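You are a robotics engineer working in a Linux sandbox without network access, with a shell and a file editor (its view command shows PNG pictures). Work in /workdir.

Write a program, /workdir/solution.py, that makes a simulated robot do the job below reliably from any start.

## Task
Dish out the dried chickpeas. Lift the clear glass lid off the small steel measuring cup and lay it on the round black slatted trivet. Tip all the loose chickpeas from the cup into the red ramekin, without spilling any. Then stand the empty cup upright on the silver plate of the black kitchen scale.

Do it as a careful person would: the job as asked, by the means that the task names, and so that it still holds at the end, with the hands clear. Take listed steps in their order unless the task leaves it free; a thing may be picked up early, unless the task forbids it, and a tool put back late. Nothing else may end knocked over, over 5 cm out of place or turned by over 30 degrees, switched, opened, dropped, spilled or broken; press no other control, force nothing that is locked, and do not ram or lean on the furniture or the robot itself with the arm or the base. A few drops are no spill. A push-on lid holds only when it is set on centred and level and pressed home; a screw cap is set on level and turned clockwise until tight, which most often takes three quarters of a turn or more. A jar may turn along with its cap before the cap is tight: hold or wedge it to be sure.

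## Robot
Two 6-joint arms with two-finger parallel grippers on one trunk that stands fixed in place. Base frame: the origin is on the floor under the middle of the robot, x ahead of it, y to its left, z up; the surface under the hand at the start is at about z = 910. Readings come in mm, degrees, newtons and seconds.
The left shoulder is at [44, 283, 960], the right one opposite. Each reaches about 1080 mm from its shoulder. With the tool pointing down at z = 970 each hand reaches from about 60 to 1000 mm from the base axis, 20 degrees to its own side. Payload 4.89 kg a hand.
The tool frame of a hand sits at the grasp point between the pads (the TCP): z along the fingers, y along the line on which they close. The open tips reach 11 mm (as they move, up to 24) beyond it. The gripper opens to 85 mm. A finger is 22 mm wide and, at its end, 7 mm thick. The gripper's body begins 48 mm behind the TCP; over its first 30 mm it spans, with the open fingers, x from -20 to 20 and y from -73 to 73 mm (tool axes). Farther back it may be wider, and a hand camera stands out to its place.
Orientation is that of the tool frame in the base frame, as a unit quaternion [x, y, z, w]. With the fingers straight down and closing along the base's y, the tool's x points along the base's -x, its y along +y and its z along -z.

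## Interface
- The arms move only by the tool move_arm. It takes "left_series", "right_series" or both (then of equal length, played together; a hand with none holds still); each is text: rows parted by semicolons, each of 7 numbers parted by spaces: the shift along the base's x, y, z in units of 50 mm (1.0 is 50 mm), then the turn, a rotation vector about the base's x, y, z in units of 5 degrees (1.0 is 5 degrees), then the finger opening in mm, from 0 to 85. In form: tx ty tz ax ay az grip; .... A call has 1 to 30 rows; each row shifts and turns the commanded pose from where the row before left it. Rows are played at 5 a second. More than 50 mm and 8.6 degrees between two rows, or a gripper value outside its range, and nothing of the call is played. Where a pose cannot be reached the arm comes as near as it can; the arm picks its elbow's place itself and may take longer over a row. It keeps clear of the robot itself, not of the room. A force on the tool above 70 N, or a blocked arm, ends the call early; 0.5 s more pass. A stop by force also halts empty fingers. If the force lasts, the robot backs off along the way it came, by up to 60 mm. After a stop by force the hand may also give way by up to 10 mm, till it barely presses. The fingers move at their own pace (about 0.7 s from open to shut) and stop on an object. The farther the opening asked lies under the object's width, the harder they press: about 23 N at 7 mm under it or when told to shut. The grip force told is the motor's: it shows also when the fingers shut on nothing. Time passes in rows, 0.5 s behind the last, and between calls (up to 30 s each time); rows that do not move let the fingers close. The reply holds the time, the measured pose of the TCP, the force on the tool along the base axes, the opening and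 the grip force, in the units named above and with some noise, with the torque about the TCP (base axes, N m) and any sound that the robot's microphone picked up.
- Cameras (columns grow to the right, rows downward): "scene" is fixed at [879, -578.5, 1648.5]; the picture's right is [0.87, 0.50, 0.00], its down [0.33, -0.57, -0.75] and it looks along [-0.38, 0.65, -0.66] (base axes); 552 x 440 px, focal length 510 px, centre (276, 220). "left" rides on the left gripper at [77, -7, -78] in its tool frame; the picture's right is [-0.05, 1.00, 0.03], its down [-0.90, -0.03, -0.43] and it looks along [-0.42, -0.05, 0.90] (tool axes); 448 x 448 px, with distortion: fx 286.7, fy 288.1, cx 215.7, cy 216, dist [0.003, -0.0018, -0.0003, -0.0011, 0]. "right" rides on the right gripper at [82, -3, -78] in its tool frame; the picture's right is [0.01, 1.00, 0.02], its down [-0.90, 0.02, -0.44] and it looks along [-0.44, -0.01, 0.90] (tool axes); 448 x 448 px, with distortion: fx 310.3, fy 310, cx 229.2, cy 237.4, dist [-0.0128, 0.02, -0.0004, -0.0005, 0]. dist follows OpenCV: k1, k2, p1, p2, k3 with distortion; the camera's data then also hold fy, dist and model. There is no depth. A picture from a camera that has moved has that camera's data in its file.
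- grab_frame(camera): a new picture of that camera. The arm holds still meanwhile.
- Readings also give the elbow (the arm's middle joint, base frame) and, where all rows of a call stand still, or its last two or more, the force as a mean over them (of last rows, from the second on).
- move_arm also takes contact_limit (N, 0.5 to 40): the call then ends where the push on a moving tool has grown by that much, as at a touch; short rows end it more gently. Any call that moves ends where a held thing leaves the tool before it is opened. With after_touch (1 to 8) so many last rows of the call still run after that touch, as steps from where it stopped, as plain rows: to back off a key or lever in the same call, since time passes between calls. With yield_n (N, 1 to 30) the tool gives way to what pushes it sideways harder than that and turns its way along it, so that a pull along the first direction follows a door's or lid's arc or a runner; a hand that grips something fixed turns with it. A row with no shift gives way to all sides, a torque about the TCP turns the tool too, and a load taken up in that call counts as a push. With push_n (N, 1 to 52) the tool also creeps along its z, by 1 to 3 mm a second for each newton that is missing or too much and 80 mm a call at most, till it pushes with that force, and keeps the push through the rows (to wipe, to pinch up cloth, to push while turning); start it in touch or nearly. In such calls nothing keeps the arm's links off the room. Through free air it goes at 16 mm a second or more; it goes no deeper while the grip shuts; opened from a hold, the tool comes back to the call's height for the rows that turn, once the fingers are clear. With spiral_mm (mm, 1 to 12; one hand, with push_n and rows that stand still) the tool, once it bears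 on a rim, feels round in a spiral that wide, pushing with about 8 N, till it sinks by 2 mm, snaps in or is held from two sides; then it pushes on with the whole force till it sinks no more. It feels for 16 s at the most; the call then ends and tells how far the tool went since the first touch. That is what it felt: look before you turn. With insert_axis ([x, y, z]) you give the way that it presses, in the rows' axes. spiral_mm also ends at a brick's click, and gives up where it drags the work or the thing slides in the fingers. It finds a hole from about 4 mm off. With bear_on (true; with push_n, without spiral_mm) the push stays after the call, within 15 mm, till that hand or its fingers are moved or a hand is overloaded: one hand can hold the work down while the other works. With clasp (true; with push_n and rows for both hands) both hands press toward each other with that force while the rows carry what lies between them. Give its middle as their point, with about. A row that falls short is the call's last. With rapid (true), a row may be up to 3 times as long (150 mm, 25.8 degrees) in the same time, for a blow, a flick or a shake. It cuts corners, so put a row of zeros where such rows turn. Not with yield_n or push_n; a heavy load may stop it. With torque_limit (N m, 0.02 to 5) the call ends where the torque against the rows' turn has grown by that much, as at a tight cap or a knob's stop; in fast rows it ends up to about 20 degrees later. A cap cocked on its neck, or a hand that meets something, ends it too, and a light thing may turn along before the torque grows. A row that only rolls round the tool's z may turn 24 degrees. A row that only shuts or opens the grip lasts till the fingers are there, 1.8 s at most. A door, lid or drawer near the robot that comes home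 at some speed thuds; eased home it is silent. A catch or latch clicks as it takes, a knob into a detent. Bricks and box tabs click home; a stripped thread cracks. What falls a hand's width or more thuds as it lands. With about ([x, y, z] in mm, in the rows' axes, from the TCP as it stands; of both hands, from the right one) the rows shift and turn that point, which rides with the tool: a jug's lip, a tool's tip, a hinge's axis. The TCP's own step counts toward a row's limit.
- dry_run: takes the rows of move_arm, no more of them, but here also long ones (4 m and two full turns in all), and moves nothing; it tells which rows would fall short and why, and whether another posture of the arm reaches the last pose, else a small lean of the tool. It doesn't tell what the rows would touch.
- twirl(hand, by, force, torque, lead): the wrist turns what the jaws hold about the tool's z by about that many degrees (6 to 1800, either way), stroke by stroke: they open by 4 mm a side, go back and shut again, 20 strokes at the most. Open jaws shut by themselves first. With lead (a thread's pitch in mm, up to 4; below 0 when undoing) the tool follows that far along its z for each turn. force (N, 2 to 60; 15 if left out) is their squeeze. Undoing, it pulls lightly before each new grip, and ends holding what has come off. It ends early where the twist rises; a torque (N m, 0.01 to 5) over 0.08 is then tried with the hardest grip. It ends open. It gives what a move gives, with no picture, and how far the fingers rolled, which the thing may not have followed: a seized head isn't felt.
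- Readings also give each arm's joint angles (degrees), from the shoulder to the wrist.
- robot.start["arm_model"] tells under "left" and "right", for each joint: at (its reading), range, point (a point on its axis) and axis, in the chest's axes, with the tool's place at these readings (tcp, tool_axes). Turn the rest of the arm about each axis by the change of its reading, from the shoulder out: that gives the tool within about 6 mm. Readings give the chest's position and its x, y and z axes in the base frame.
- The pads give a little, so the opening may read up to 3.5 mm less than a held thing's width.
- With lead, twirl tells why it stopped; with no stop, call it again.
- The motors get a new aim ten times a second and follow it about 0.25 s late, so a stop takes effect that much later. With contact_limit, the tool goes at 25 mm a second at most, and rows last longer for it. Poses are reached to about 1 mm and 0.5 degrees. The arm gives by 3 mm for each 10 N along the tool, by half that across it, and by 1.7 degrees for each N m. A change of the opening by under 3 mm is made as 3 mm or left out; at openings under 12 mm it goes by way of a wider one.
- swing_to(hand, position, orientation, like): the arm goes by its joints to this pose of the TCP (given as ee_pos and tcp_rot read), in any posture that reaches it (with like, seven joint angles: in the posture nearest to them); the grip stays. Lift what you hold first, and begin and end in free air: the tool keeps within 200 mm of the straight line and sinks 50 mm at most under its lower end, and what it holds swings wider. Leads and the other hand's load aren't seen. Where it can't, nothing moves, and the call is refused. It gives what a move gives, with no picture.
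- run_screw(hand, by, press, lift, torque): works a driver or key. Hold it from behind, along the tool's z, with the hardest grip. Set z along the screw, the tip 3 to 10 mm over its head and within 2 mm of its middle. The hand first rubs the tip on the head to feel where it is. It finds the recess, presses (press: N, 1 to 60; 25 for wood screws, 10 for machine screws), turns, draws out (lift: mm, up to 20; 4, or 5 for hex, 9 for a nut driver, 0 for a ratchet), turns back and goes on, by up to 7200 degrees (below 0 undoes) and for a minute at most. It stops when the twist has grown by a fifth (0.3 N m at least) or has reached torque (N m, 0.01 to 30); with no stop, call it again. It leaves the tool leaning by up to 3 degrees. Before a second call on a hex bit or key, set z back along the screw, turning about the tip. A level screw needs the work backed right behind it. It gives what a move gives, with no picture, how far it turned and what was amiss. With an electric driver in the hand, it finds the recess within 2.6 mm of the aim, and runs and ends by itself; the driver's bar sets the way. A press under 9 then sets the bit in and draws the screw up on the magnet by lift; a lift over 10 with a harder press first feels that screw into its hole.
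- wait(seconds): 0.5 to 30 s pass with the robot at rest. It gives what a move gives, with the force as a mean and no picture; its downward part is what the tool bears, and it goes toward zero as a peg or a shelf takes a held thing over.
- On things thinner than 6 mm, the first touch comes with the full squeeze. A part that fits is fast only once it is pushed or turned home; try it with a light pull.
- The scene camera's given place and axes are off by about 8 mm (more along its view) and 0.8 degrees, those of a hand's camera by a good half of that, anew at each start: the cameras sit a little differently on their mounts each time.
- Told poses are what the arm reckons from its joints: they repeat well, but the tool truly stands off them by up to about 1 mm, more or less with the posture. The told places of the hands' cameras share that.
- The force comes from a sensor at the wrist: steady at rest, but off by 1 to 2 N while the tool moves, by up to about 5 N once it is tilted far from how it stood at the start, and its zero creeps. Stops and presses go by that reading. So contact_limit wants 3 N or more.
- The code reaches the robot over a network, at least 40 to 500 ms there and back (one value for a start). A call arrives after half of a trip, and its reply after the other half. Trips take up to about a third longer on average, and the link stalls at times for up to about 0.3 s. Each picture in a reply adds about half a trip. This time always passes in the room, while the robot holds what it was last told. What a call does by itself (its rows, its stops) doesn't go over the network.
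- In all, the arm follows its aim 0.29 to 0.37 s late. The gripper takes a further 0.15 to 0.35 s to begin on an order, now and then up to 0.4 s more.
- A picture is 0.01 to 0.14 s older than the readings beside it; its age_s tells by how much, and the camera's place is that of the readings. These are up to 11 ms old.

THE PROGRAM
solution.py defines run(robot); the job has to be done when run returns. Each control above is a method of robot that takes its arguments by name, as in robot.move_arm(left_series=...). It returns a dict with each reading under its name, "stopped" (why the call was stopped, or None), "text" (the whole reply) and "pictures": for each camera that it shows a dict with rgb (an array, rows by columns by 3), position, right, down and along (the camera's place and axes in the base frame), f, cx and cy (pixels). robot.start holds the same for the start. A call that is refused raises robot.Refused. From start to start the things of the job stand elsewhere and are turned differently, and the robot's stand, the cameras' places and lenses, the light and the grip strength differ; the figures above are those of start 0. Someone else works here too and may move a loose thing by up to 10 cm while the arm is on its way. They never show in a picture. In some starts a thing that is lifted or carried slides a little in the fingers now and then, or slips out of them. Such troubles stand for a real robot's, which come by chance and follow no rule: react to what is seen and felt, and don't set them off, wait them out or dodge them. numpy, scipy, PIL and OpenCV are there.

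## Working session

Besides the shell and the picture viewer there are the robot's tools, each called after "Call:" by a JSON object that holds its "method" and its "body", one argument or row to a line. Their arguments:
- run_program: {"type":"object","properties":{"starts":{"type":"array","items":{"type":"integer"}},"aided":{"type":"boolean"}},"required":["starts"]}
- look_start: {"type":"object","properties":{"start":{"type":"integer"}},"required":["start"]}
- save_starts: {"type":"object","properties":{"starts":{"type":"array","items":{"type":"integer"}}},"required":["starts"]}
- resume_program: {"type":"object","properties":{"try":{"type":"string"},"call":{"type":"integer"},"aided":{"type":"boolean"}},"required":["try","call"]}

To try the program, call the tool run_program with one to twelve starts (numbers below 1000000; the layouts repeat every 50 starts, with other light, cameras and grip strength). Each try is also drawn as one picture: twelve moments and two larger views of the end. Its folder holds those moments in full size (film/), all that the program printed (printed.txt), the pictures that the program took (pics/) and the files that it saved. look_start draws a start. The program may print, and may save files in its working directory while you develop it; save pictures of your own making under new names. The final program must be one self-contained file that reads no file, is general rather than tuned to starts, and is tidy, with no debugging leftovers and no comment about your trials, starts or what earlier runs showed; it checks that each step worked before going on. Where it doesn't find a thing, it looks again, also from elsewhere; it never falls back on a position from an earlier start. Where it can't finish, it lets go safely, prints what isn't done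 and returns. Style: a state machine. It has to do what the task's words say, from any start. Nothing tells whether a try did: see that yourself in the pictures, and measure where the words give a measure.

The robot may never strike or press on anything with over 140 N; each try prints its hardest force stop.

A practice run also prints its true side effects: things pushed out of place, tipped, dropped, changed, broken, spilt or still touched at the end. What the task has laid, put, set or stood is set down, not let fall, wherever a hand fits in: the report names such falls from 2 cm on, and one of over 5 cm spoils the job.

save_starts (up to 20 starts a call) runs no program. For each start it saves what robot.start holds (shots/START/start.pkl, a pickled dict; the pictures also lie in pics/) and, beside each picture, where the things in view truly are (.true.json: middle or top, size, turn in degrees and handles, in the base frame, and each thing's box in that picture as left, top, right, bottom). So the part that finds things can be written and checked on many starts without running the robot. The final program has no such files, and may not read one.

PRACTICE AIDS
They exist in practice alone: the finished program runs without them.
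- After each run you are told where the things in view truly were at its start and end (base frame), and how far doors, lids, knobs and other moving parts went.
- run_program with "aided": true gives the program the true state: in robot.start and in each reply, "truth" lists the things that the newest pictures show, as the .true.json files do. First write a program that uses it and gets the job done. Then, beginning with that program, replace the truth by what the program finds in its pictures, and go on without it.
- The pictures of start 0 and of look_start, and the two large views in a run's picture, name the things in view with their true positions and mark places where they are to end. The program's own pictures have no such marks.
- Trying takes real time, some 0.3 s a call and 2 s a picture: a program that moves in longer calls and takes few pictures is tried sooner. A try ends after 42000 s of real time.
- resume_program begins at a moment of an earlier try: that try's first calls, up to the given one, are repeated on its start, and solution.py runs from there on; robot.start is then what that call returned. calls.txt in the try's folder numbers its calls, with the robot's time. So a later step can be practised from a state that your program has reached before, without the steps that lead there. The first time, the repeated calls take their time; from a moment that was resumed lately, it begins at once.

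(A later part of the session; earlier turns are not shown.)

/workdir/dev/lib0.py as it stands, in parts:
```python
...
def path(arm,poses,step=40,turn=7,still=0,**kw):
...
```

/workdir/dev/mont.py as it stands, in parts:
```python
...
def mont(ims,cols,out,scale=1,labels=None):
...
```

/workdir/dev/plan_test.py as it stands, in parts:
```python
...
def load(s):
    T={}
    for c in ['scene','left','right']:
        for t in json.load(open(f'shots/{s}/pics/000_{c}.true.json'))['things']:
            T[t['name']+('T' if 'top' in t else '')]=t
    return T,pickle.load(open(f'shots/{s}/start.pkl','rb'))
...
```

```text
r back 112.9 [ 683.  146. 1016.] err 2.2 gap 79.2 41.8 Fz -1.7  inhand [-37.8  22.6 -15.5] tilt 4  
r scalelook 116.7 [ 791. -169. 1026.] err 2.4 gap 79.2 41.8 Fz -2.8  inhand [-37.7  22.9 -16.1] tilt 4  
r over 119.2 [847. -74. 986.] err 2.9 gap 79.2 41.2 Fz -2.5  inhand [-38.7  22.6 -15.9] tilt 4  
r set 122.0 [847. -74. 973.] err 13.5 gap 79.2 41.7 Fz -1.2  inhand [-38.3  22.3 -16.3] tilt 4 stopped in row 10 (right hand): the force on the tool changed by as much as was asked; the commanded pose now  [('stopped in row 10 (right hand)', "the force on the tool changed by as much as was asked; the commanded pose now lies on the row's line, as far along as the tool got")]
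r  123.3 [847. -74. 973.] err 0.1 gap 85.2 0.0 Fz -1.7  MOVED measuring cup [2. 3. 0.] yaw -86.0  
r  125.3 [ 834.  -95. 1020.] err 0.9 gap 85.2 0.1 Fz -2.3   
r end 126.7 [ 834.  -94. 1061.] err 0.5 gap 85.2 0.1 Fz -2.1

start 10: the program ran to its end; ended at 154 s after 70 calls; force stops 0; side effects: none; picture: runs/005_start10/film.png
truly, at the start (base frame, mm): glass jar lid middle [489.0, 32.0, 977.0], turned -84.0 degrees; trivet top [438.0, 241.0, 934.0], turned -83.0 degrees; measuring cup middle [494.0, -10.0, 942.0], turned -84.0 degrees; ramekin middle [665.0, 142.0, 939.0], turned 161.0 degrees; scale plate top [914.0, -30.0, 936.0], turned -85.0 degrees; tea tree bottle cap middle [558.0, -330.0, 977.0], turned -98.0 degrees; lavender bottle cap middle [584.0, -280.0, 977.0], turned -65.0 degrees; coconut oil bowl middle [531.0, -205.0, 951.0], turned -84.0 degrees; tea tree oil bottle middle [558.0, -330.0, 948.0], turned -98.0 degrees; lavender oil bottle middle [584.0, -280.0, 948.0], turned -65.0 degrees; coconut oil lump middle [518.0, -226.0, 927.0]; coconut oil lump middle [546.0, -229.0, 928.0]; coconut oil lump middle [555.0, -212.0, 929.0]; coconut oil lump middle [520.0, -194.0, 929.0]; shea butter bowl middle [676.0, -254.0, 951.0], turned -74.0 degrees; shea butter lump middle [663.0, -262.0, 930.0]
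truly, at the end (base frame, mm): glass jar lid middle [440.0, 242.0, 943.0], turned -83.0 degrees; trivet top [438.0, 241.0, 934.0], turned -83.0 degrees; measuring cup middle [920.0, -72.0, 962.0], turned -82.0 degrees; ramekin middle [665.0, 142.0, 939.0], turned 161.0 degrees; scale plate top [914.0, -30.0, 936.0], turned -85.0 degrees; kitchen scale middle [892.0, -31.0, 926.0], turned -85.0 degrees; scale tare button middle [844.0, -83.0, 936.0], slid to -0.0 (shut 0.0, open 2.0); scale power button middle [836.0, 11.0, 936.0], slid to -0.0 (shut 0.0, open 2.0); ribbed glass bowl middle [691.0, -104.0, 961.0], turned -136.0 degrees; shea butter lump middle [694.0, -243.0, 931.0]; shea butter bowl middle [676.0, -254.0, 951.0], turned -74.0 degrees; shea butter lump middle [693.0, -270.0, 928.0]; shea butter lump middle [658.0, -239.0, 927.0]; pot holder middle [445.0, 511.0, 922.0], turned -79.0 degrees; shea butter lump middle [663.0, -262.0, 930.0]; beeswax jar middle [1050.0, -393.0, 961.0], turned -94.0 degrees
truly, parts that move: scale tare button slides from 0 (shut) to 2 (open) mm: -0 at the start, -0 to -0 on the way, -0 at the end; hot plate dial turns from 0 (shut) to 165 (open) degrees: 0 at the start, 0 to 0 on the way, 0 at the end; scale power button slides from 0 (shut) to 2 (open) mm: -0 at the start, -0 to -0 on the way, -0 at the end; top island chest drawer slides from 0 (shut) to 475 (open) mm: 0 at the start, 0 to 0 on the way, 0 at the end

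l set 78.0 [438. 241. 955.] err 12.2 gap 78.8 24.9 Fz -2.2  inhand [-1.7  0.5 12.2] tilt 0 stopped in row 9 (left hand): the force on the tool changed by as much as was asked; the commanded pose now li [('stopped in row 9 (left hand)', "the force on the tool changed by as much as was asked; the commanded pose now lies on the row's line, as far along as the tool got")]
l  79.7 [438. 241. 955.] err 0.3 gap 85.3 0.0 Fz 0.3   
l  81.5 [ 437.  241. 1046.] err 1.0 gap 85.3 0.0 Fz -0.6   
l  85.3 [ 330.  479. 1250.] err 1.2 gap 85.3 0.0 Fz -0.4   
r cuplook 90.2 [ 469.   -2. 1061.] err 1.6 gap 85.3 0.0 Fz 1.2   
r cuplook 93.0 [ 465.  -18. 1029.] err 0.9 gap 85.3 0.1 Fz 2.5   
r  95.3 [474.   4. 985.] err 1.4 gap 85.3 0.2 Fz 1.9   
r in 97.9 [489.  33. 961.] err 1.2 gap 85.3 0.1 Fz 1.6   
r grip 99.7 [489.  33. 961.] err 1.2 gap 79.2 24.8 Fz 1.9  inhand [-36.5  23.2 -16.7] tilt 0  
r lift 102.4 [ 490.   32. 1025.] err 1.0 gap 79.2 24.7 Fz -0.2  inhand [-36.3  23.7 -16.9] tilt 0  
r carry 105.9 [ 628.   39. 1025.] err 1.1 gap 79.2 24.6 Fz 0.5  inhand [-36.7  23.2 -17.2] tilt 0  
pour plan 130.0 0.0 0.0 25.035001257392764
r topour 110.3 [ 699.  102. 1025.] err 1.4 gap 79.2 25.2 Fz 1.1  inhand [-36.4  23.4 -17.3] tilt 0  
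r tilt60 115.1 [ 691.  112. 1015.] err 1.4 gap 79.2 25.3 Fz -1.1  inhand [-36.2  23.  -16.9] tilt 60  
r tilt90 120.1 [ 678.  127. 1007.] err 1.0 gap 79.2 25.2 Fz -2.4  inhand [-36.4  23.4 -16.6] tilt 90  
r tilt115 127.0 [ 668.  139. 1005.] err 1.0 gap 79.2 25.2 Fz -2.3  inhand [-36.3  23.9 -16.5] tilt 115  
r back 132.1 [ 695.  106. 1020.] err 1.0 gap 79.2 24.4 Fz -0.6  inhand [-36.7  23.2 -16.9] tilt 45  
r back 136.1 [ 700.  100. 1025.] err 1.1 gap 79.2 25.1 Fz 0.2  inhand [-36.6  23.3 -17. ] tilt 0  
r scalelook 139.9 [ 868. -130. 1035.] err 1.4 gap 79.2 25.0 Fz 1.5  inhand [-36.2  23.  -16.7] tilt 0  
r over 143.3 [915. -30. 995.] err 1.3 gap 79.2 24.7 Fz 1.3  inhand [-36.5  23.7 -17.4] tilt 0  
r set 147.2 [914. -30. 981.] err 10.2 gap 79.2 24.1 Fz 2.1  inhand [-36.8  23.  -17.4] tilt 0 stopped in row 10 (right hand): the force on the tool changed by as much as was asked; the commanded pose now  [('stopped in row 10 (right hand)', "the force on the tool changed by as much as was asked; the commanded pose now lies on the row's line, as far along as the tool got")]
r  148.9 [915. -30. 981.] err 0.9 gap 85.3 0.1 Fz 1.9   
r  151.2 [ 905.  -52. 1029.] err 1.0 gap 85.3 0.0 Fz 0.9   
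r end 152.8 [ 904.  -52. 1069.] err 0.7 gap 85.3 0.0 Fz 1.2

start 11: the program ran to its end; ended at 145 s after 70 calls; force stops 0; side effects: none; picture: runs/005_start11/film.png
truly, at the start (base frame, mm): glass jar lid middle [453.0, 40.0, 975.0], turned -85.0 degrees; trivet top [460.0, 268.0, 932.0], turned -173.0 degrees; measuring cup middle [457.0, -2.0, 940.0], turned -85.0 degrees; ramekin middle [693.0, 168.0, 937.0], turned -136.0 degrees; scale plate top [873.0, -2.0, 934.0], turned -75.0 degrees; coconut oil bowl middle [487.0, -198.0, 949.0], turned -85.0 degrees; lavender bottle cap middle [537.0, -275.0, 975.0], turned -67.0 degrees; coconut oil lump middle [476.0, -186.0, 927.0]; coconut oil lump middle [511.0, -206.0, 927.0]; coconut oil lump middle [473.0, -219.0, 925.0]; coconut oil lump middle [501.0, -223.0, 926.0]; ribbed glass bowl middle [636.0, -92.0, 959.0], turned -56.0 degrees; lavender oil bottle middle [537.0, -275.0, 946.0], turned -67.0 degrees; tea tree bottle cap middle [528.0, -331.0, 975.0], turned -104.0 degrees; shea butter bowl middle [630.0, -252.0, 949.0], turned -75.0 degrees; tea tree oil bottle middle [528.0, -331.0, 946.0], turned -104.0 degrees
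truly, at the end (base frame, mm): glass jar lid middle [459.0, 268.0, 941.0], turned -85.0 degrees; trivet top [460.0, 268.0, 932.0], turned -173.0 degrees; measuring cup middle [882.0, -37.0, 960.0], turned -83.0 degrees; ramekin middle [693.0, 168.0, 937.0], turned -136.0 degrees; scale plate top [873.0, -2.0, 934.0], turned -75.0 degrees; kitchen scale middle [852.0, -8.0, 924.0], turned -75.0 degrees; scale tare button middle [814.0, -67.0, 934.0], slid to -0.0 (shut 0.0, open 2.0); scale power button middle [790.0, 24.0, 934.0], slid to -0.0 (shut 0.0, open 2.0); ribbed glass bowl middle [636.0, -92.0, 959.0], turned -56.0 degrees; shea butter bowl middle [630.0, -252.0, 949.0], turned -75.0 degrees; shea butter lump middle [647.0, -269.0, 926.0]; pot holder middle [451.0, 564.0, 920.0], turned -115.0 degrees; shea butter lump middle [617.0, -259.0, 928.0]; trivet middle [460.0, 268.0, 923.0], turned -173.0 degrees; lavender bottle cap middle [537.0, -275.0, 975.0], turned -67.0 degrees; hot plate dial middle [650.0, 387.0, 982.0], turned to 0.0 degrees (shut 0.0, open 165.0)
truly, parts that move: scale tare button slides from 0 (shut) to 2 (open) mm: -0 at the start, -0 to -0 on the way, -0 at the end; scale power button slides from 0 (shut) to 2 (open) mm: -0 at the start, -0 to -0 on the way, -0 at the end; hot plate dial turns from 0 (shut) to 165 (open) degrees: 0 at the start, 0 to 0 on the way, 0 at the end
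 78.8 26.8 Fz -0.9  inhand [ 0.4 -0.2 11.9] tilt 0 stopped in row 9 (left hand): the force on the tool changed by as much as was asked; the commanded pose now li [('stopped in row 9 (left hand)', "the force on the tool changed by as much as was asked; the commanded pose now lies on the row's line, as far along as the tool got")]
l  74.2 [460. 268. 953.] err 0.3 gap 85.2 0.2 Fz 1.0   
l  76.1 [ 460.  268. 1044.] err 0.8 gap 85.2 0.1 Fz 0.2   
l  79.5 [ 329.  480. 1250.] err 1.4 gap 85.2 0.0 Fz 0.2   
r cuplook 84.3 [ 432.    8. 1060.] err 2.4 gap 85.2 0.0 Fz -0.1   
r cuplook 86.9 [ 427.   -8. 1028.] err 1.8 gap 85.2 0.1 Fz 0.7   
r  88.9 [438.  14. 984.] err 2.2 gap 85.2 0.1 Fz 0.6   
r in 91.5 [452.  43. 960.] err 3.0 gap 85.2 0.0 Fz 0.5   
r grip 93.1 [452.  43. 960.] err 2.8 gap 79.2 26.6 Fz 0.9  inhand [-37.8  22.4 -17.1] tilt 0  
r lift 95.7 [ 452.   42. 1024.] err 1.9 gap 79.2 26.7 Fz -0.8  inhand [-37.8  22.9 -17.3] tilt 0  
r carry 99.7 [ 655.   67. 1024.] err 2.0 gap 78.4 26.4 Fz -0.1  inhand [-39.5  20.5 -17.8] tilt 1  
pour plan 140.0 20.0 0.0 26.213305097980196
r topour 103.5 [ 733.  136. 1025.] err 2.8 gap 78.0 26.7 Fz -1.9  inhand [-40.6  19.8 -19.1] tilt 2  
r tilt60 109.7 [ 723.  145. 1014.] err 2.3 gap 78.0 26.9 Fz -1.0  inhand [-40.   19.1 -18.8] tilt 58  
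r tilt90 114.4 [ 709.  157. 1005.] err 2.3 gap 78.0 26.8 Fz 0.1  inhand [-40.1  19.4 -18.6] tilt 88  
r tilt115 121.2 [ 696.  167. 1004.] err 1.2 gap 78.0 26.7 Fz 0.9  inhand [-40.2  19.3 -19.4] tilt 113  
r back 126.0 [ 729.  139. 1020.] err 1.4 gap 77.6 26.8 Fz -1.9  inhand [-40.7  19.5 -14.4] tilt 37  
r back 129.8 [ 734.  135. 1024.] err 1.6 gap 77.6 27.6 Fz -2.3  inhand [-40.5  19.3 -14.8] tilt 9  
r scalelook 133.2 [ 835. -104. 1034.] err 1.3 gap 77.6 26.9 Fz -0.6  inhand [-41.1  19.6 -14.7] tilt 9  
r over 136.3 [873.  -0. 994.] err 1.6 gap 77.6 26.3 Fz -0.7  inhand [-40.4  19.4 -14.9] tilt 9  
r set 139.5 [873.  -1. 984.] err 14.7 gap 77.6 26.3 Fz 1.4  inhand [-40.3  19.5 -14.4] tilt 9 stopped in row 8 (right hand): the force on the tool changed by as much as was asked; the commanded pose now l [('stopped in row 8 (right hand)', "the force on the tool changed by as much as was asked; the commanded pose now lies on the row's line, as far along as the tool got")]
r  141.1 [873.  -1. 984.] err 0.1 gap 85.2 0.1 Fz 1.1  MOVED measuring cup [3. 4. 0.] yaw -83.0  
r  143.3 [ 865.  -23. 1032.] err 0.3 gap 85.2 0.0 Fz 0.4   
r end 144.7 [ 865.  -24. 1072.] err 0.5 gap 85.2 0.1 Fz 0.1

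start 13: the program ran to its end; ended at 121 s after 70 calls; force stops 0; side effects: mixing bowl was pushed out of place; picture: runs/005_start13/film.png
truly, at the start (base frame, mm): glass jar lid middle [429.0, 34.0, 964.0], turned -86.0 degrees; trivet top [429.0, 203.0, 921.0], turned -3.0 degrees; measuring cup middle [432.0, -9.0, 929.0], turned -86.0 degrees; ramekin middle [643.0, 70.0, 926.0], turned -37.0 degrees; scale plate top [874.0, -56.0, 923.0], turned -95.0 degrees; coconut oil bowl middle [462.0, -205.0, 938.0], turned -86.0 degrees; ribbed glass bowl middle [561.0, -47.0, 948.0], turned -48.0 degrees; coconut oil lump middle [451.0, -193.0, 916.0]; trivet middle [429.0, 203.0, 912.0], turned -3.0 degrees; coconut oil lump middle [448.0, -225.0, 914.0]; coconut oil lump middle [485.0, -213.0, 916.0]; lavender bottle cap middle [462.0, -320.0, 964.0], turned -17.0 degrees; coconut oil lump middle [476.0, -229.0, 915.0]; lavender oil bottle middle [462.0, -320.0, 935.0], turned -17.0 degrees; shea butter bowl middle [605.0, -259.0, 938.0], turned -76.0 degrees
truly, at the end (base frame, mm): glass jar lid middle [429.0, 203.0, 930.0], turned -86.0 degrees; trivet top [429.0, 203.0, 921.0], turned -3.0 degrees; measuring cup middle [875.0, -98.0, 949.0], turned -88.0 degrees; ramekin middle [643.0, 70.0, 926.0], turned -37.0 degrees; scale plate top [874.0, -56.0, 923.0], turned -95.0 degrees; kitchen scale middle [852.0, -54.0, 913.0], turned -95.0 degrees; scale tare button middle [796.0, -97.0, 923.0], slid to -0.0 (shut 0.0, open 2.0); scale power button middle [805.0, -3.0, 923.0], slid to -0.0 (shut 0.0, open 2.0); ribbed glass bowl middle [661.0, -126.0, 948.0], turned -74.0 degrees; shea butter bowl middle [605.0, -259.0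, 938.0], turned -76.0 degrees; pot holder middle [412.0, 498.0, 909.0], turned -97.0 degrees; beeswax jar middle [974.0, -412.0, 948.0], turned -96.0 degrees; hot plate dial middle [627.0, 379.0, 971.0], turned to 0.0 degrees (shut 0.0, open 165.0); coconut oil bowl middle [462.0, -205.0, 938.0], turned -86.0 degrees; tea tree bottle cap middle [552.0, -374.0, 964.0], turned -67.0 degrees; trivet middle [429.0, 203.0, 912.0], turned -3.0 degrees
truly, parts that move: hot plate dial turns from 0 (shut) to 165 (open) degrees: 0 at the start, 0 to 0 on the way, 0 at the end; scale tare button slides from 0 (shut) to 2 (open) mm: -0 at the start, -0 to -0 on the way, -0 at the end; scale power button slides from 0 (shut) to 2 (open) mm: -0 at the start, -0 to -0 on the way, -0 at the end; top island chest drawer slides from 0 (shut) to 475 (open) mm: 0 at the start, 0 to 0 on the way, 0 at the end
z -1.2  inhand [ 0.1  0.2 12.3] tilt 0 stopped in row 9 (left hand): the force on the tool changed by as much as was asked; the commanded pose now li [('stopped in row 9 (left hand)', "the force on the tool changed by as much as was asked; the commanded pose now lies on the row's line, as far along as the tool got")]
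l  60.4 [429. 203. 942.] err 0.1 gap 85.3 0.0 Fz 0.5   
l  61.9 [ 429.  203. 1032.] err 0.7 gap 85.3 0.1 Fz -0.3   
l  64.8 [ 330.  480. 1250.] err 0.4 gap 85.3 0.1 Fz -0.2   
r cuplook 69.5 [4.08e+02 1.00e+00 1.05e+03] err 1.8 gap 85.3 0.1 Fz 0.7   
r cuplook 71.3 [ 402.  -15. 1018.] err 1.4 gap 85.3 0.1 Fz 1.2   
r  72.5 [414.   7. 973.] err 1.6 gap 85.3 0.1 Fz 1.4   
r in 74.8 [429.  34. 950.] err 1.1 gap 85.3 0.1 Fz 1.4   
r grip 76.0 [429.  34. 950.] err 1.1 gap 79.2 30.1 Fz 1.1  inhand [-37.8  22.9 -16.2] tilt 0  
r lift 78.3 [ 428.   34. 1013.] err 1.1 gap 79.2 30.1 Fz -0.1  inhand [-37.5  23.1 -16.7] tilt 0  
r carry 81.3 [ 605.  -33. 1013.] err 0.9 gap 79.2 29.8 Fz 0.2  inhand [-38.1  23.6 -15.8] tilt 1 MOVED ribbed glass bowl [100. -79.   0.] yaw -74.0  
pour plan 140.0 0.0 -20.0 16.198644728419765
r topour 85.1 [ 684.   36. 1013.] err 1.2 gap 79.2 29.6 Fz -1.9  inhand [-38.2  23.3 -16.1] tilt 1  
r tilt60 91.0 [ 672.   46. 1004.] err 2.1 gap 79.2 29.6 Fz -1.1  inhand [-38.2  23.4 -15.8] tilt 59  
r tilt90 95.0 [658.  58. 995.] err 1.8 gap 79.2 29.3 Fz -0.9  inhand [-38.3  23.6 -15.6] tilt 89  
r tilt115 101.5 [646.  67. 994.] err 0.9 gap 79.2 30.0 Fz -0.7  inhand [-37.4  23.6 -15.9] tilt 114  
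r back 105.5 [ 678.   40. 1009.] err 0.6 gap 79.2 30.0 Fz -1.6  inhand [-38.8  23.4 -16.7] tilt 44  
r back 108.6 [ 684.   35. 1014.] err 0.9 gap 79.2 29.5 Fz -2.1  inhand [-38.7  23.2 -15.7] tilt 1  
r scalelook 111.8 [ 818. -151. 1024.] err 1.5 gap 79.2 29.8 Fz 0.4  inhand [-37.2  23.  -15.7] tilt 1  
r over 114.2 [874. -55. 983.] err 0.9 gap 79.2 29.9 Fz 0.4  inhand [-37.4  23.  -15.8] tilt 1  
r set 116.8 [873. -55. 970.] err 11.5 gap 79.2 29.5 Fz 0.3  inhand [-38.1  22.9 -16.8] tilt 0 stopped in row 10 (right hand): the force on the tool changed by as much as was asked; the commanded pose now  [('stopped in row 10 (right hand)', "the force on the tool changed by as much as was asked; the commanded pose now lies on the row's line, as far along as the tool got")]
r  118.1 [873. -55. 970.] err 0.1 gap 85.3 0.1 Fz 1.2   
r  120.2 [ 861.  -77. 1018.] err 1.1 gap 85.3 0.1 Fz 1.0   
r end 121.3 [ 861.  -76. 1058.] err 0.8 gap 85.3 0.1 Fz 1.4

start 16: the program ran to its end; ended at 158 s after 81 calls; force stops 0; side effects: none; picture: runs/005_start16/film.png
truly, at the start (base frame, mm): glass jar lid middle [469.0, -94.0, 973.0], turned -92.0 degrees; trivet top [473.0, 135.0, 931.0], turned -26.0 degrees; measuring cup middle [468.0, -136.0, 939.0], turned -92.0 degrees; ramekin middle [789.0, -35.0, 936.0], turned -3.0 degrees; scale plate top [887.0, -217.0, 932.0], turned -73.0 degrees; trivet middle [473.0, 135.0, 922.0], turned -26.0 degrees; coconut oil bowl middle [477.0, -335.0, 947.0], turned -92.0 degrees; coconut oil lump middle [467.0, -322.0, 926.0]
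truly, at the end (base frame, mm): glass jar lid middle [472.0, 134.0, 939.0], turned -92.0 degrees; trivet top [473.0, 135.0, 931.0], turned -26.0 degrees; measuring cup middle [889.0, -258.0, 958.0], turned -93.0 degrees; ramekin middle [789.0, -35.0, 936.0], turned -3.0 degrees; scale plate top [887.0, -217.0, 932.0], turned -73.0 degrees; kitchen scale middle [866.0, -224.0, 922.0], turned -73.0 degrees; scale tare button middle [831.0, -284.0, 932.0], slid to -0.0 (shut 0.0, open 2.0); scale power button middle [803.0, -195.0, 932.0], slid to -0.0 (shut 0.0, open 2.0); ribbed glass bowl middle [648.0, -257.0, 958.0], turned -104.0 degrees; shea butter bowl middle [613.0, -404.0, 947.0], turned -82.0 degrees; pot holder middle [535.0, 437.0, 919.0], turned -82.0 degrees; lavender bottle cap middle [526.0, -441.0, 973.0], turned -56.0 degrees; lavender oil bottle middle [526.0, -441.0, 944.0], turned -56.0 degrees; coconut oil bowl middle [477.0, -335.0, 947.0], turned -92.0 degrees
truly, parts that move: scale power button slides from 0 (shut) to 2 (open) mm: -0 at the start, -0 to -0 on the way, -0 at the end; scale tare button slides from 0 (shut) to 2 (open) mm: -0 at the start, -0 to -0 on the way, -0 at the end; hot plate dial turns from 0 (shut) to 165 (open) degrees: 0 at the start, 0 to 0 on the way, 0 at the end
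0 38.3 Fz -0.8  inhand [-37.3  22.9 -16.5] tilt 0  
r lift 94.4 [ 469.  -94. 1021.] err 2.0 gap 55.1 0.1 Fz -3.3  inhand [-71.4  29.8  41.7] tilt 0 stopped in row 7 (right hand): the held thing left the tool; the commanded pose is now the measured one [('stopped in row 7 (right hand)', 'the held thing left the tool; the commanded pose is now the measured one')]
r lost 97.0 [ 469.  -94. 1021.] err 0.1 gap 55.1 0.0 Fz -3.1   
r  98.7 [ 469.  -94. 1021.] err 0.1 gap 85.1 0.1 Fz -3.4   
r  99.9 [ 468.  -94. 1062.] err 1.0 gap 85.1 0.0 Fz -3.0   
r cuplook 102.2 [ 459. -129. 1027.] err 1.0 gap 85.1 0.1 Fz -2.8   
r  104.0 [ 468. -107.  983.] err 0.8 gap 85.1 0.1 Fz -3.1   
r in 106.7 [479. -76. 959.] err 1.0 gap 85.1 0.1 Fz -2.9   
r grip 108.2 [479. -76. 959.] err 0.9 gap 79.0 39.2 Fz -2.9  inhand [-38.3  22.8 -17.3] tilt 0  
r lift 110.8 [ 479.  -76. 1023.] err 0.9 gap 79.0 38.7 Fz -5.0  inhand [-38.9  23.  -16.8] tilt 0  
r carry 115.2 [ 751. -138. 1022.] err 0.9 gap 79.0 39.1 Fz -4.3  inhand [-38.7  22.4 -17.2] tilt 0  
pour plan 110.0 0.0 0.0 28.98282994120109
r topour 118.4 [ 807.  -86. 1023.] err 0.2 gap 79.0 38.7 Fz -5.0  inhand [-39.2  22.1 -17.2] tilt 0  
r tilt60 123.0 [ 802.  -72. 1013.] err 0.6 gap 79.0 38.7 Fz -0.9  inhand [-38.3  23.1 -17.1] tilt 60  
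r tilt90 127.7 [ 795.  -55. 1005.] err 1.2 gap 78.3 38.7 Fz 1.6  inhand [-39.2  20.5 -15.7] tilt 88  
r tilt115 134.5 [ 791.  -40. 1003.] err 1.0 gap 78.3 39.1 Fz 2.1  inhand [-39.1  20.  -15.9] tilt 113  
r back 139.2 [ 805.  -80. 1018.] err 0.6 gap 77.9 38.9 Fz -1.6  inhand [-39.8  19.5 -16.4] tilt 43  
r back 142.8 [ 808.  -87. 1022.] err 1.7 gap 77.9 38.5 Fz -5.0  inhand [-40.1  20.2 -16.2] tilt 2  
r scalelook 146.0 [ 833. -313. 1033.] err 1.5 gap 77.9 39.3 Fz -3.9  inhand [-39.9  20.4 -17. ] tilt 2  
r over 149.1 [ 889. -218.  993.] err 2.1 gap 77.9 39.1 Fz -3.5  inhand [-39.5  19.5 -16.8] tilt 2  
r set 152.3 [ 888. -218.  981.] err 12.9 gap 77.9 39.0 Fz -2.1  inhand [-40.1  20.5 -15.5] tilt 5 stopped in row 9 (right hand): the force on the tool changed by as much as was asked; the commanded pose now l [('stopped in row 9 (right hand)', "the force on the tool changed by as much as was asked; the commanded pose now lies on the row's line, as far along as the tool got")]
r  153.9 [ 888. -218.  981.] err 0.0 gap 85.1 0.0 Fz -3.0  MOVED measuring cup [1. 2. 0.] yaw -93.0  
r  156.0 [ 876. -239. 1029.] err 0.6 gap 85.1 0.1 Fz -4.4   
r end 157.4 [ 877. -239. 1069.] err 0.3 gap 85.1 0.1 Fz -3.4

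start 19: the program ran to its end; ended at 135 s after 81 calls; force stops 0; side effects: none; picture: runs/005_start19/film.png
truly, at the start (base frame, mm): glass jar lid middle [482.0, 5.0, 979.0], turned -89.0 degrees; trivet top [512.0, 229.0, 936.0], turned -66.0 degrees; measuring cup middle [483.0, -37.0, 944.0], turned -89.0 degrees; ramekin middle [840.0, 90.0, 941.0], turned 10.0 degrees; scale plate top [922.0, -60.0, 938.0], turned -91.0 degrees; coconut oil bowl middle [503.0, -235.0, 952.0], turned -89.0 degrees; ribbed glass bowl middle [633.0, -93.0, 963.0], turned -145.0 degrees; coconut oil lump middle [493.0, -223.0, 931.0]; trivet middle [512.0, 229.0, 927.0], turned -66.0 degrees; coconut oil lump middle [526.0, -244.0, 931.0]; coconut oil lump middle [488.0, -255.0, 929.0]; lavender bottle cap middle [549.0, -314.0, 979.0], turned -70.0 degrees; coconut oil lump middle [516.0, -260.0, 930.0]; hot plate dial middle [696.0, 341.0, 986.0], turned to 0.0 degrees (shut 0.0, open 165.0); lavender oil bottle middle [549.0, -314.0, 950.0], turned -70.0 degrees; tea tree bottle cap middle [556.0, -371.0, 979.0], turned -129.0 degrees
truly, at the end (base frame, mm): glass jar lid middle [513.0, 230.0, 945.0], turned -88.0 degrees; trivet top [512.0, 229.0, 936.0], turned -66.0 degrees; measuring cup middle [918.0, -103.0, 964.0], turned -98.0 degrees; ramekin middle [840.0, 90.0, 941.0], turned 10.0 degrees; scale plate top [922.0, -60.0, 938.0], turned -91.0 degrees; kitchen scale middle [900.0, -59.0, 928.0], turned -91.0 degrees; scale tare button middle [847.0, -105.0, 938.0], slid to -0.0 (shut 0.0, open 2.0); ribbed glass bowl middle [652.0, -107.0, 963.0], turned -174.0 degrees; shea butter lump middle [662.0, -286.0, 933.0]; shea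 butter bowl middle [644.0, -296.0, 952.0], turned -79.0 degrees; pot holder middle [498.0, 521.0, 924.0], turned -111.0 degrees; shea butter lump middle [627.0, -280.0, 929.0]; shea butter lump middle [630.0, -303.0, 931.0]; trivet middle [512.0, 229.0, 927.0], turned -66.0 degrees; coconut oil bowl middle [503.0, -235.0, 952.0], turned -89.0 degrees
truly, parts that move: hot plate dial turns from 0 (shut) to 165 (open) degrees: 0 at the start, 0 to 0 on the way, 0 at the end; scale tare button slides from 0 (shut) to 2 (open) mm: -0 at the start, -0 to -0 on the way, -0 at the end; scale power button slides from 0 (shut) to 2 (open) mm: -0 at the start, -0 to -0 on the way, -0 at the end
0.6 gap 79.2 27.7 Fz 0.8  inhand [-37.1  22.8 -17.3] tilt 0  
r lift 79.2 [ 482.    6. 1026.] err 1.6 gap 55.2 0.1 Fz -0.2  inhand [-70.4  37.6  43.2] tilt 0 stopped in row 8 (right hand): the held thing left the tool; the commanded pose is now the measured one [('stopped in row 8 (right hand)', 'the held thing left the tool; the commanded pose is now the measured one')]
r lost 81.3 [ 482.    6. 1027.] err 0.2 gap 55.2 0.0 Fz -0.5   
r  82.8 [ 482.    6. 1027.] err 0.2 gap 85.1 0.0 Fz -0.6   
r  83.7 [ 482.    5. 1066.] err 0.8 gap 85.1 0.1 Fz 0.1   
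r cuplook 85.4 [ 484.  -36. 1032.] err 0.5 gap 85.1 0.1 Fz 0.8   
r  86.6 [488. -12. 988.] err 0.6 gap 85.1 0.0 Fz 0.3   
r in 88.9 [495.  19. 964.] err 0.8 gap 85.1 0.1 Fz 1.0   
r grip 90.3 [495.  19. 964.] err 0.9 gap 79.2 28.3 Fz 0.8  inhand [-37.2  22.5 -15.2] tilt 0  
r lift 92.6 [ 495.   20. 1028.] err 0.7 gap 79.2 27.8 Fz -1.0  inhand [-37.2  22.7 -15.6] tilt 0  
r carry 96.8 [ 802.  -14. 1028.] err 0.9 gap 79.2 27.8 Fz -0.9  inhand [-37.9  22.2 -15.8] tilt 0 MOVED ribbed glass bowl [ 19. -14.   0.] yaw -174.0  
pour plan 140.0 60.0 10.0 20.94502947148669
r topour 99.0 [ 881.   54. 1028.] err 1.4 gap 79.2 27.4 Fz -0.8  inhand [-36.9  22.8 -15.5] tilt 0  
r tilt60 105.0 [ 871.   64. 1018.] err 1.4 gap 79.2 28.2 Fz -1.0  inhand [-37.8  22.  -16.1] tilt 60  
r tilt90 109.0 [ 857.   75. 1009.] err 1.4 gap 79.2 27.6 Fz -1.1  inhand [-38.1  22.5 -15.4] tilt 90  
r tilt115 115.5 [ 844.   86. 1008.] err 1.9 gap 79.2 27.5 Fz -1.4  inhand [-38.4  22.4 -15.6] tilt 115  
r back 119.5 [ 877.   58. 1024.] err 2.0 gap 79.2 27.4 Fz -0.3  inhand [-37.9  22.6 -15.9] tilt 45  
r back 122.6 [ 882.   54. 1028.] err 1.8 gap 79.2 27.7 Fz -0.7  inhand [-37.6  22.1 -16. ] tilt 0  
r scalelook 125.3 [ 853. -147. 1038.] err 2.9 gap 79.2 28.1 Fz -0.8  inhand [-36.8  22.8 -15.6] tilt 0  
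r over 127.8 [924. -62. 998.] err 2.9 gap 79.2 28.2 Fz -0.1  inhand [-37.   21.7 -15.5] tilt 0  
r set 130.6 [924. -62. 984.] err 11.2 gap 79.2 27.9 Fz 1.0  inhand [-37.1  22.  -16.1] tilt 0 stopped in row 11 (right hand): the force on the tool changed by as much as was asked; the commanded pose now  [('stopped in row 11 (right hand)', "the force on the tool changed by as much as was asked; the commanded pose now lies on the row's line, as far along as the tool got")]
r  131.9 [924. -62. 984.] err 0.1 gap 85.1 0.0 Fz 0.3   
r  133.9 [ 908.  -82. 1032.] err 1.3 gap 85.1 0.2 Fz -0.3   
r end 135.2 [ 908.  -81. 1072.] err 0.6 gap 85.1 0.0 Fz -0.3
```

```bash
cd /workdir; grep -H -E 'MOVED|left the tool' runs/00[45]*/printed.txt | cut -c1-190; for s in 4 8 9 11 16 19; do echo == $s; grep -E '^l (touch|grip|lift|carry|lower|set)' runs/005_start$s/printed.txt | cut -c1-105; done; grep -h array runs/005_start4/printed.txt | tr '\n' ' '
python3 - <<'E'
import pickle,sys,cv2
sys.path.insert(0,'dev'); from mont import mont
L=pickle.load(open('runs/005_start16/log.pkl','rb'))
mont([l[2]['rgb'][...,::-1] for l in L],6,'v/a.png',0.65,[l[0]+l[1] for l in L])
E
```

```text
runs/005_start11/printed.txt:r  141.1 [873.  -1. 984.] err 0.1 gap 85.2 0.1 Fz 1.1  MOVED measuring cup [3. 4. 0.] yaw -83.0  
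runs/005_start13/printed.txt:r carry 81.3 [ 605.  -33. 1013.] err 0.9 gap 79.2 29.8 Fz 0.2  inhand [-38.1  23.6 -15.8] tilt 1 MOVED ribbed glass bowl [100. -79.   0.] yaw -74.0  
runs/005_start16/printed.txt:r lift 94.4 [ 469.  -94. 1021.] err 2.0 gap 55.1 0.1 Fz -3.3  inhand [-71.4  29.8  41.7] tilt 0 stopped in row 7 (right hand): the held thing left the tool; the 
runs/005_start16/printed.txt:r  153.9 [ 888. -218.  981.] err 0.0 gap 85.1 0.0 Fz -3.0  MOVED measuring cup [1. 2. 0.] yaw -93.0  
runs/005_start19/printed.txt:r lift 79.2 [ 482.    6. 1026.] err 1.6 gap 55.2 0.1 Fz -0.2  inhand [-70.4  37.6  43.2] tilt 0 stopped in row 8 (right hand): the held thing left the tool; the 
runs/005_start19/printed.txt:r carry 96.8 [ 802.  -14. 1028.] err 0.9 gap 79.2 27.8 Fz -0.9  inhand [-37.9  22.2 -15.8] tilt 0 MOVED ribbed glass bowl [ 19. -14.   0.] yaw -174.0  
runs/005_start4/printed.txt:r lift 84.8 [ 441.  -33. 1024.] err 0.5 gap 55.4 0.2 Fz -0.9  inhand [-73.8  36.3  41.1] tilt 0 stopped in row 8 (right hand): the held thing left the tool; the c
runs/005_start9/printed.txt:r  123.3 [847. -74. 973.] err 0.1 gap 85.2 0.0 Fz -1.7  MOVED measuring cup [2. 3. 0.] yaw -86.0  
== 4
l touch 53.6 [441. -33. 984.] err 8.5 gap 85.0 0.0 Fz 1.9  stopped in row 8 (left hand): the force on the
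l grip 56.3 [441. -33. 987.] err 0.6 gap 78.8 43.0 Fz -0.3  inhand [ 0.2  0.6 12. ] tilt 0  
l lift 57.7 [ 440.  -32. 1004.] err 0.8 gap 78.8 42.8 Fz -2.5  inhand [ 0.5  0.3 12.1] tilt 0  
l carry 60.7 [ 464.  212. 1004.] err 0.9 gap 77.6 42.8 Fz -2.0  inhand [ 0.3  0.1 14.7] tilt 0  
l lower 62.4 [464. 211. 966.] err 0.2 gap 77.6 43.5 Fz -1.2  inhand [ 0.1  0.  15.8] tilt 0  
l set 64.6 [464. 211. 956.] err 15.4 gap 77.6 42.8 Fz -1.3  inhand [ 0.2 -0.3 15.4] tilt 0 stopped in row
== 8
l touch 54.4 [421. -35. 976.] err 8.1 gap 85.0 0.4 Fz 1.3  stopped in row 8 (left hand): the force on the
l grip 57.0 [421. -34. 979.] err 0.2 gap 78.8 24.6 Fz 0.3  inhand [-1.3 -0.5 11. ] tilt 0  
l lift 58.5 [422. -34. 997.] err 0.5 gap 78.8 25.1 Fz -1.7  inhand [-1.  -0.5 11.1] tilt 0  
l carry 61.1 [400. 160. 997.] err 0.3 gap 78.8 24.6 Fz -1.4  inhand [-0.8 -0.2 11.8] tilt 0  
l lower 62.8 [400. 160. 958.] err 0.5 gap 78.8 25.1 Fz -1.3  inhand [-1.  -0.2 11.5] tilt 0  
l set 65.4 [400. 160. 945.] err 11.3 gap 78.8 24.6 Fz -1.3  inhand [-0.9 -0.  11.3] tilt 0 stopped in row
== 9
l touch 51.3 [406.  12. 974.] err 9.0 gap 85.2 0.0 Fz 1.4  stopped in row 7 (left hand): the force on the
l grip 53.6 [405.  13. 977.] err 0.6 gap 79.2 41.9 Fz 1.8  inhand [ 0.3  0.2 10.9] tilt 0  
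l lift 55.0 [404.  13. 995.] err 1.2 gap 79.2 41.6 Fz -2.2  inhand [ 0.1  0.2 11.8] tilt 0  
l carry 57.8 [423. 235. 995.] err 1.1 gap 79.2 41.3 Fz -2.0  inhand [ 0.1  0.3 11.1] tilt 0  
l lower 59.4 [423. 235. 957.] err 0.9 gap 79.2 42.0 Fz -1.4  inhand [ 0.2  0.4 12. ] tilt 0  
l set 61.9 [424. 235. 943.] err 11.1 gap 79.2 42.3 Fz -1.5  inhand [-0.2  0.3 11.1] tilt 0 stopped in row
== 11
l touch 60.3 [454.  41. 983.] err 8.5 gap 85.2 0.2 Fz 1.1  stopped in row 8 (left hand): the force on the
l grip 62.9 [454.  41. 987.] err 0.4 gap 78.8 27.0 Fz 0.5  inhand [ 1.3  0.3 11.7] tilt 0  
l lift 64.5 [ 453.   41. 1004.] err 0.6 gap 78.8 26.4 Fz -2.1  inhand [ 1.1 -0.6 12. ] tilt 0  
l carry 67.7 [ 459.  268. 1004.] err 0.8 gap 78.8 26.4 Fz -1.4  inhand [ 0.1 -0.1 11.9] tilt 0  
l lower 69.9 [460. 268. 966.] err 0.1 gap 78.8 26.8 Fz -1.3  inhand [ 0.9 -0.1 11.9] tilt 0  
l set 72.7 [460. 268. 953.] err 11.9 gap 78.8 26.8 Fz -0.9  inhand [ 0.4 -0.2 11.9] tilt 0 stopped in row
== 16
l touch 59.6 [470. -94. 982.] err 9.2 gap 85.1 0.0 Fz 0.8  stopped in row 7 (left hand): the force on the
l grip 62.4 [470. -94. 985.] err 0.3 gap 79.0 38.8 Fz 0.1  inhand [ 0.7 -0.3 12.3] tilt 0  
l lift 64.0 [ 469.  -94. 1003.] err 0.2 gap 79.0 38.8 Fz -2.0  inhand [ 0.8 -0.9 11.8] tilt 0  
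l carry 67.1 [ 472.  135. 1003.] err 0.9 gap 79.0 38.7 Fz -1.3  inhand [ 0.1 -0.6 11.9] tilt 0  
l lower 69.2 [473. 134. 965.] err 0.5 gap 79.0 38.8 Fz -2.0  inhand [ 0.7 -0.5 12. ] tilt 0  
l set 72.1 [473. 135. 951.] err 11.3 gap 79.0 38.7 Fz -2.3  inhand [ 0.5 -0.7 12.3] tilt 0 stopped in row
== 19
l touch 49.5 [482.   5. 987.] err 8.3 gap 85.1 0.0 Fz 1.3  stopped in row 8 (left hand): the force on the
l grip 51.9 [482.   6. 990.] err 0.8 gap 79.2 27.5 Fz 0.1  inhand [-0.3  0.2 11.5] tilt 0  
l lift 53.3 [ 482.    6. 1008.] err 0.8 gap 79.2 27.3 Fz -2.4  inhand [-0.1  0.2 11.7] tilt 0  
l carry 56.2 [ 512.  230. 1008.] err 0.8 gap 79.2 28.0 Fz -1.9  inhand [-0.1  0.1 12. ] tilt 0  
l lower 57.6 [512. 230. 970.] err 0.5 gap 79.2 28.0 Fz -1.2  inhand [-0.9  0.4 12.2] tilt 0  
l set 60.2 [512. 230. 956.] err 11.5 gap 79.2 28.1 Fz -0.8  inhand [-0.7  0.1 11.5] tilt 0 stopped in row
(array([ True]), array([16.90305945])) (array([False]), array([18.67783112])) (array([ True]), array([77.69258899])) (array([ True]), array([139.55905828])) (array([ True]), array([152.89727533])) (array([ True]), array([-18.73581389])) (array([False]), array([-16.85583025])) (array([ True]), array([-71.20310152])) (array([ True]), array([-130.74142595])) (array([ True]), array([19.54507415])) 
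```

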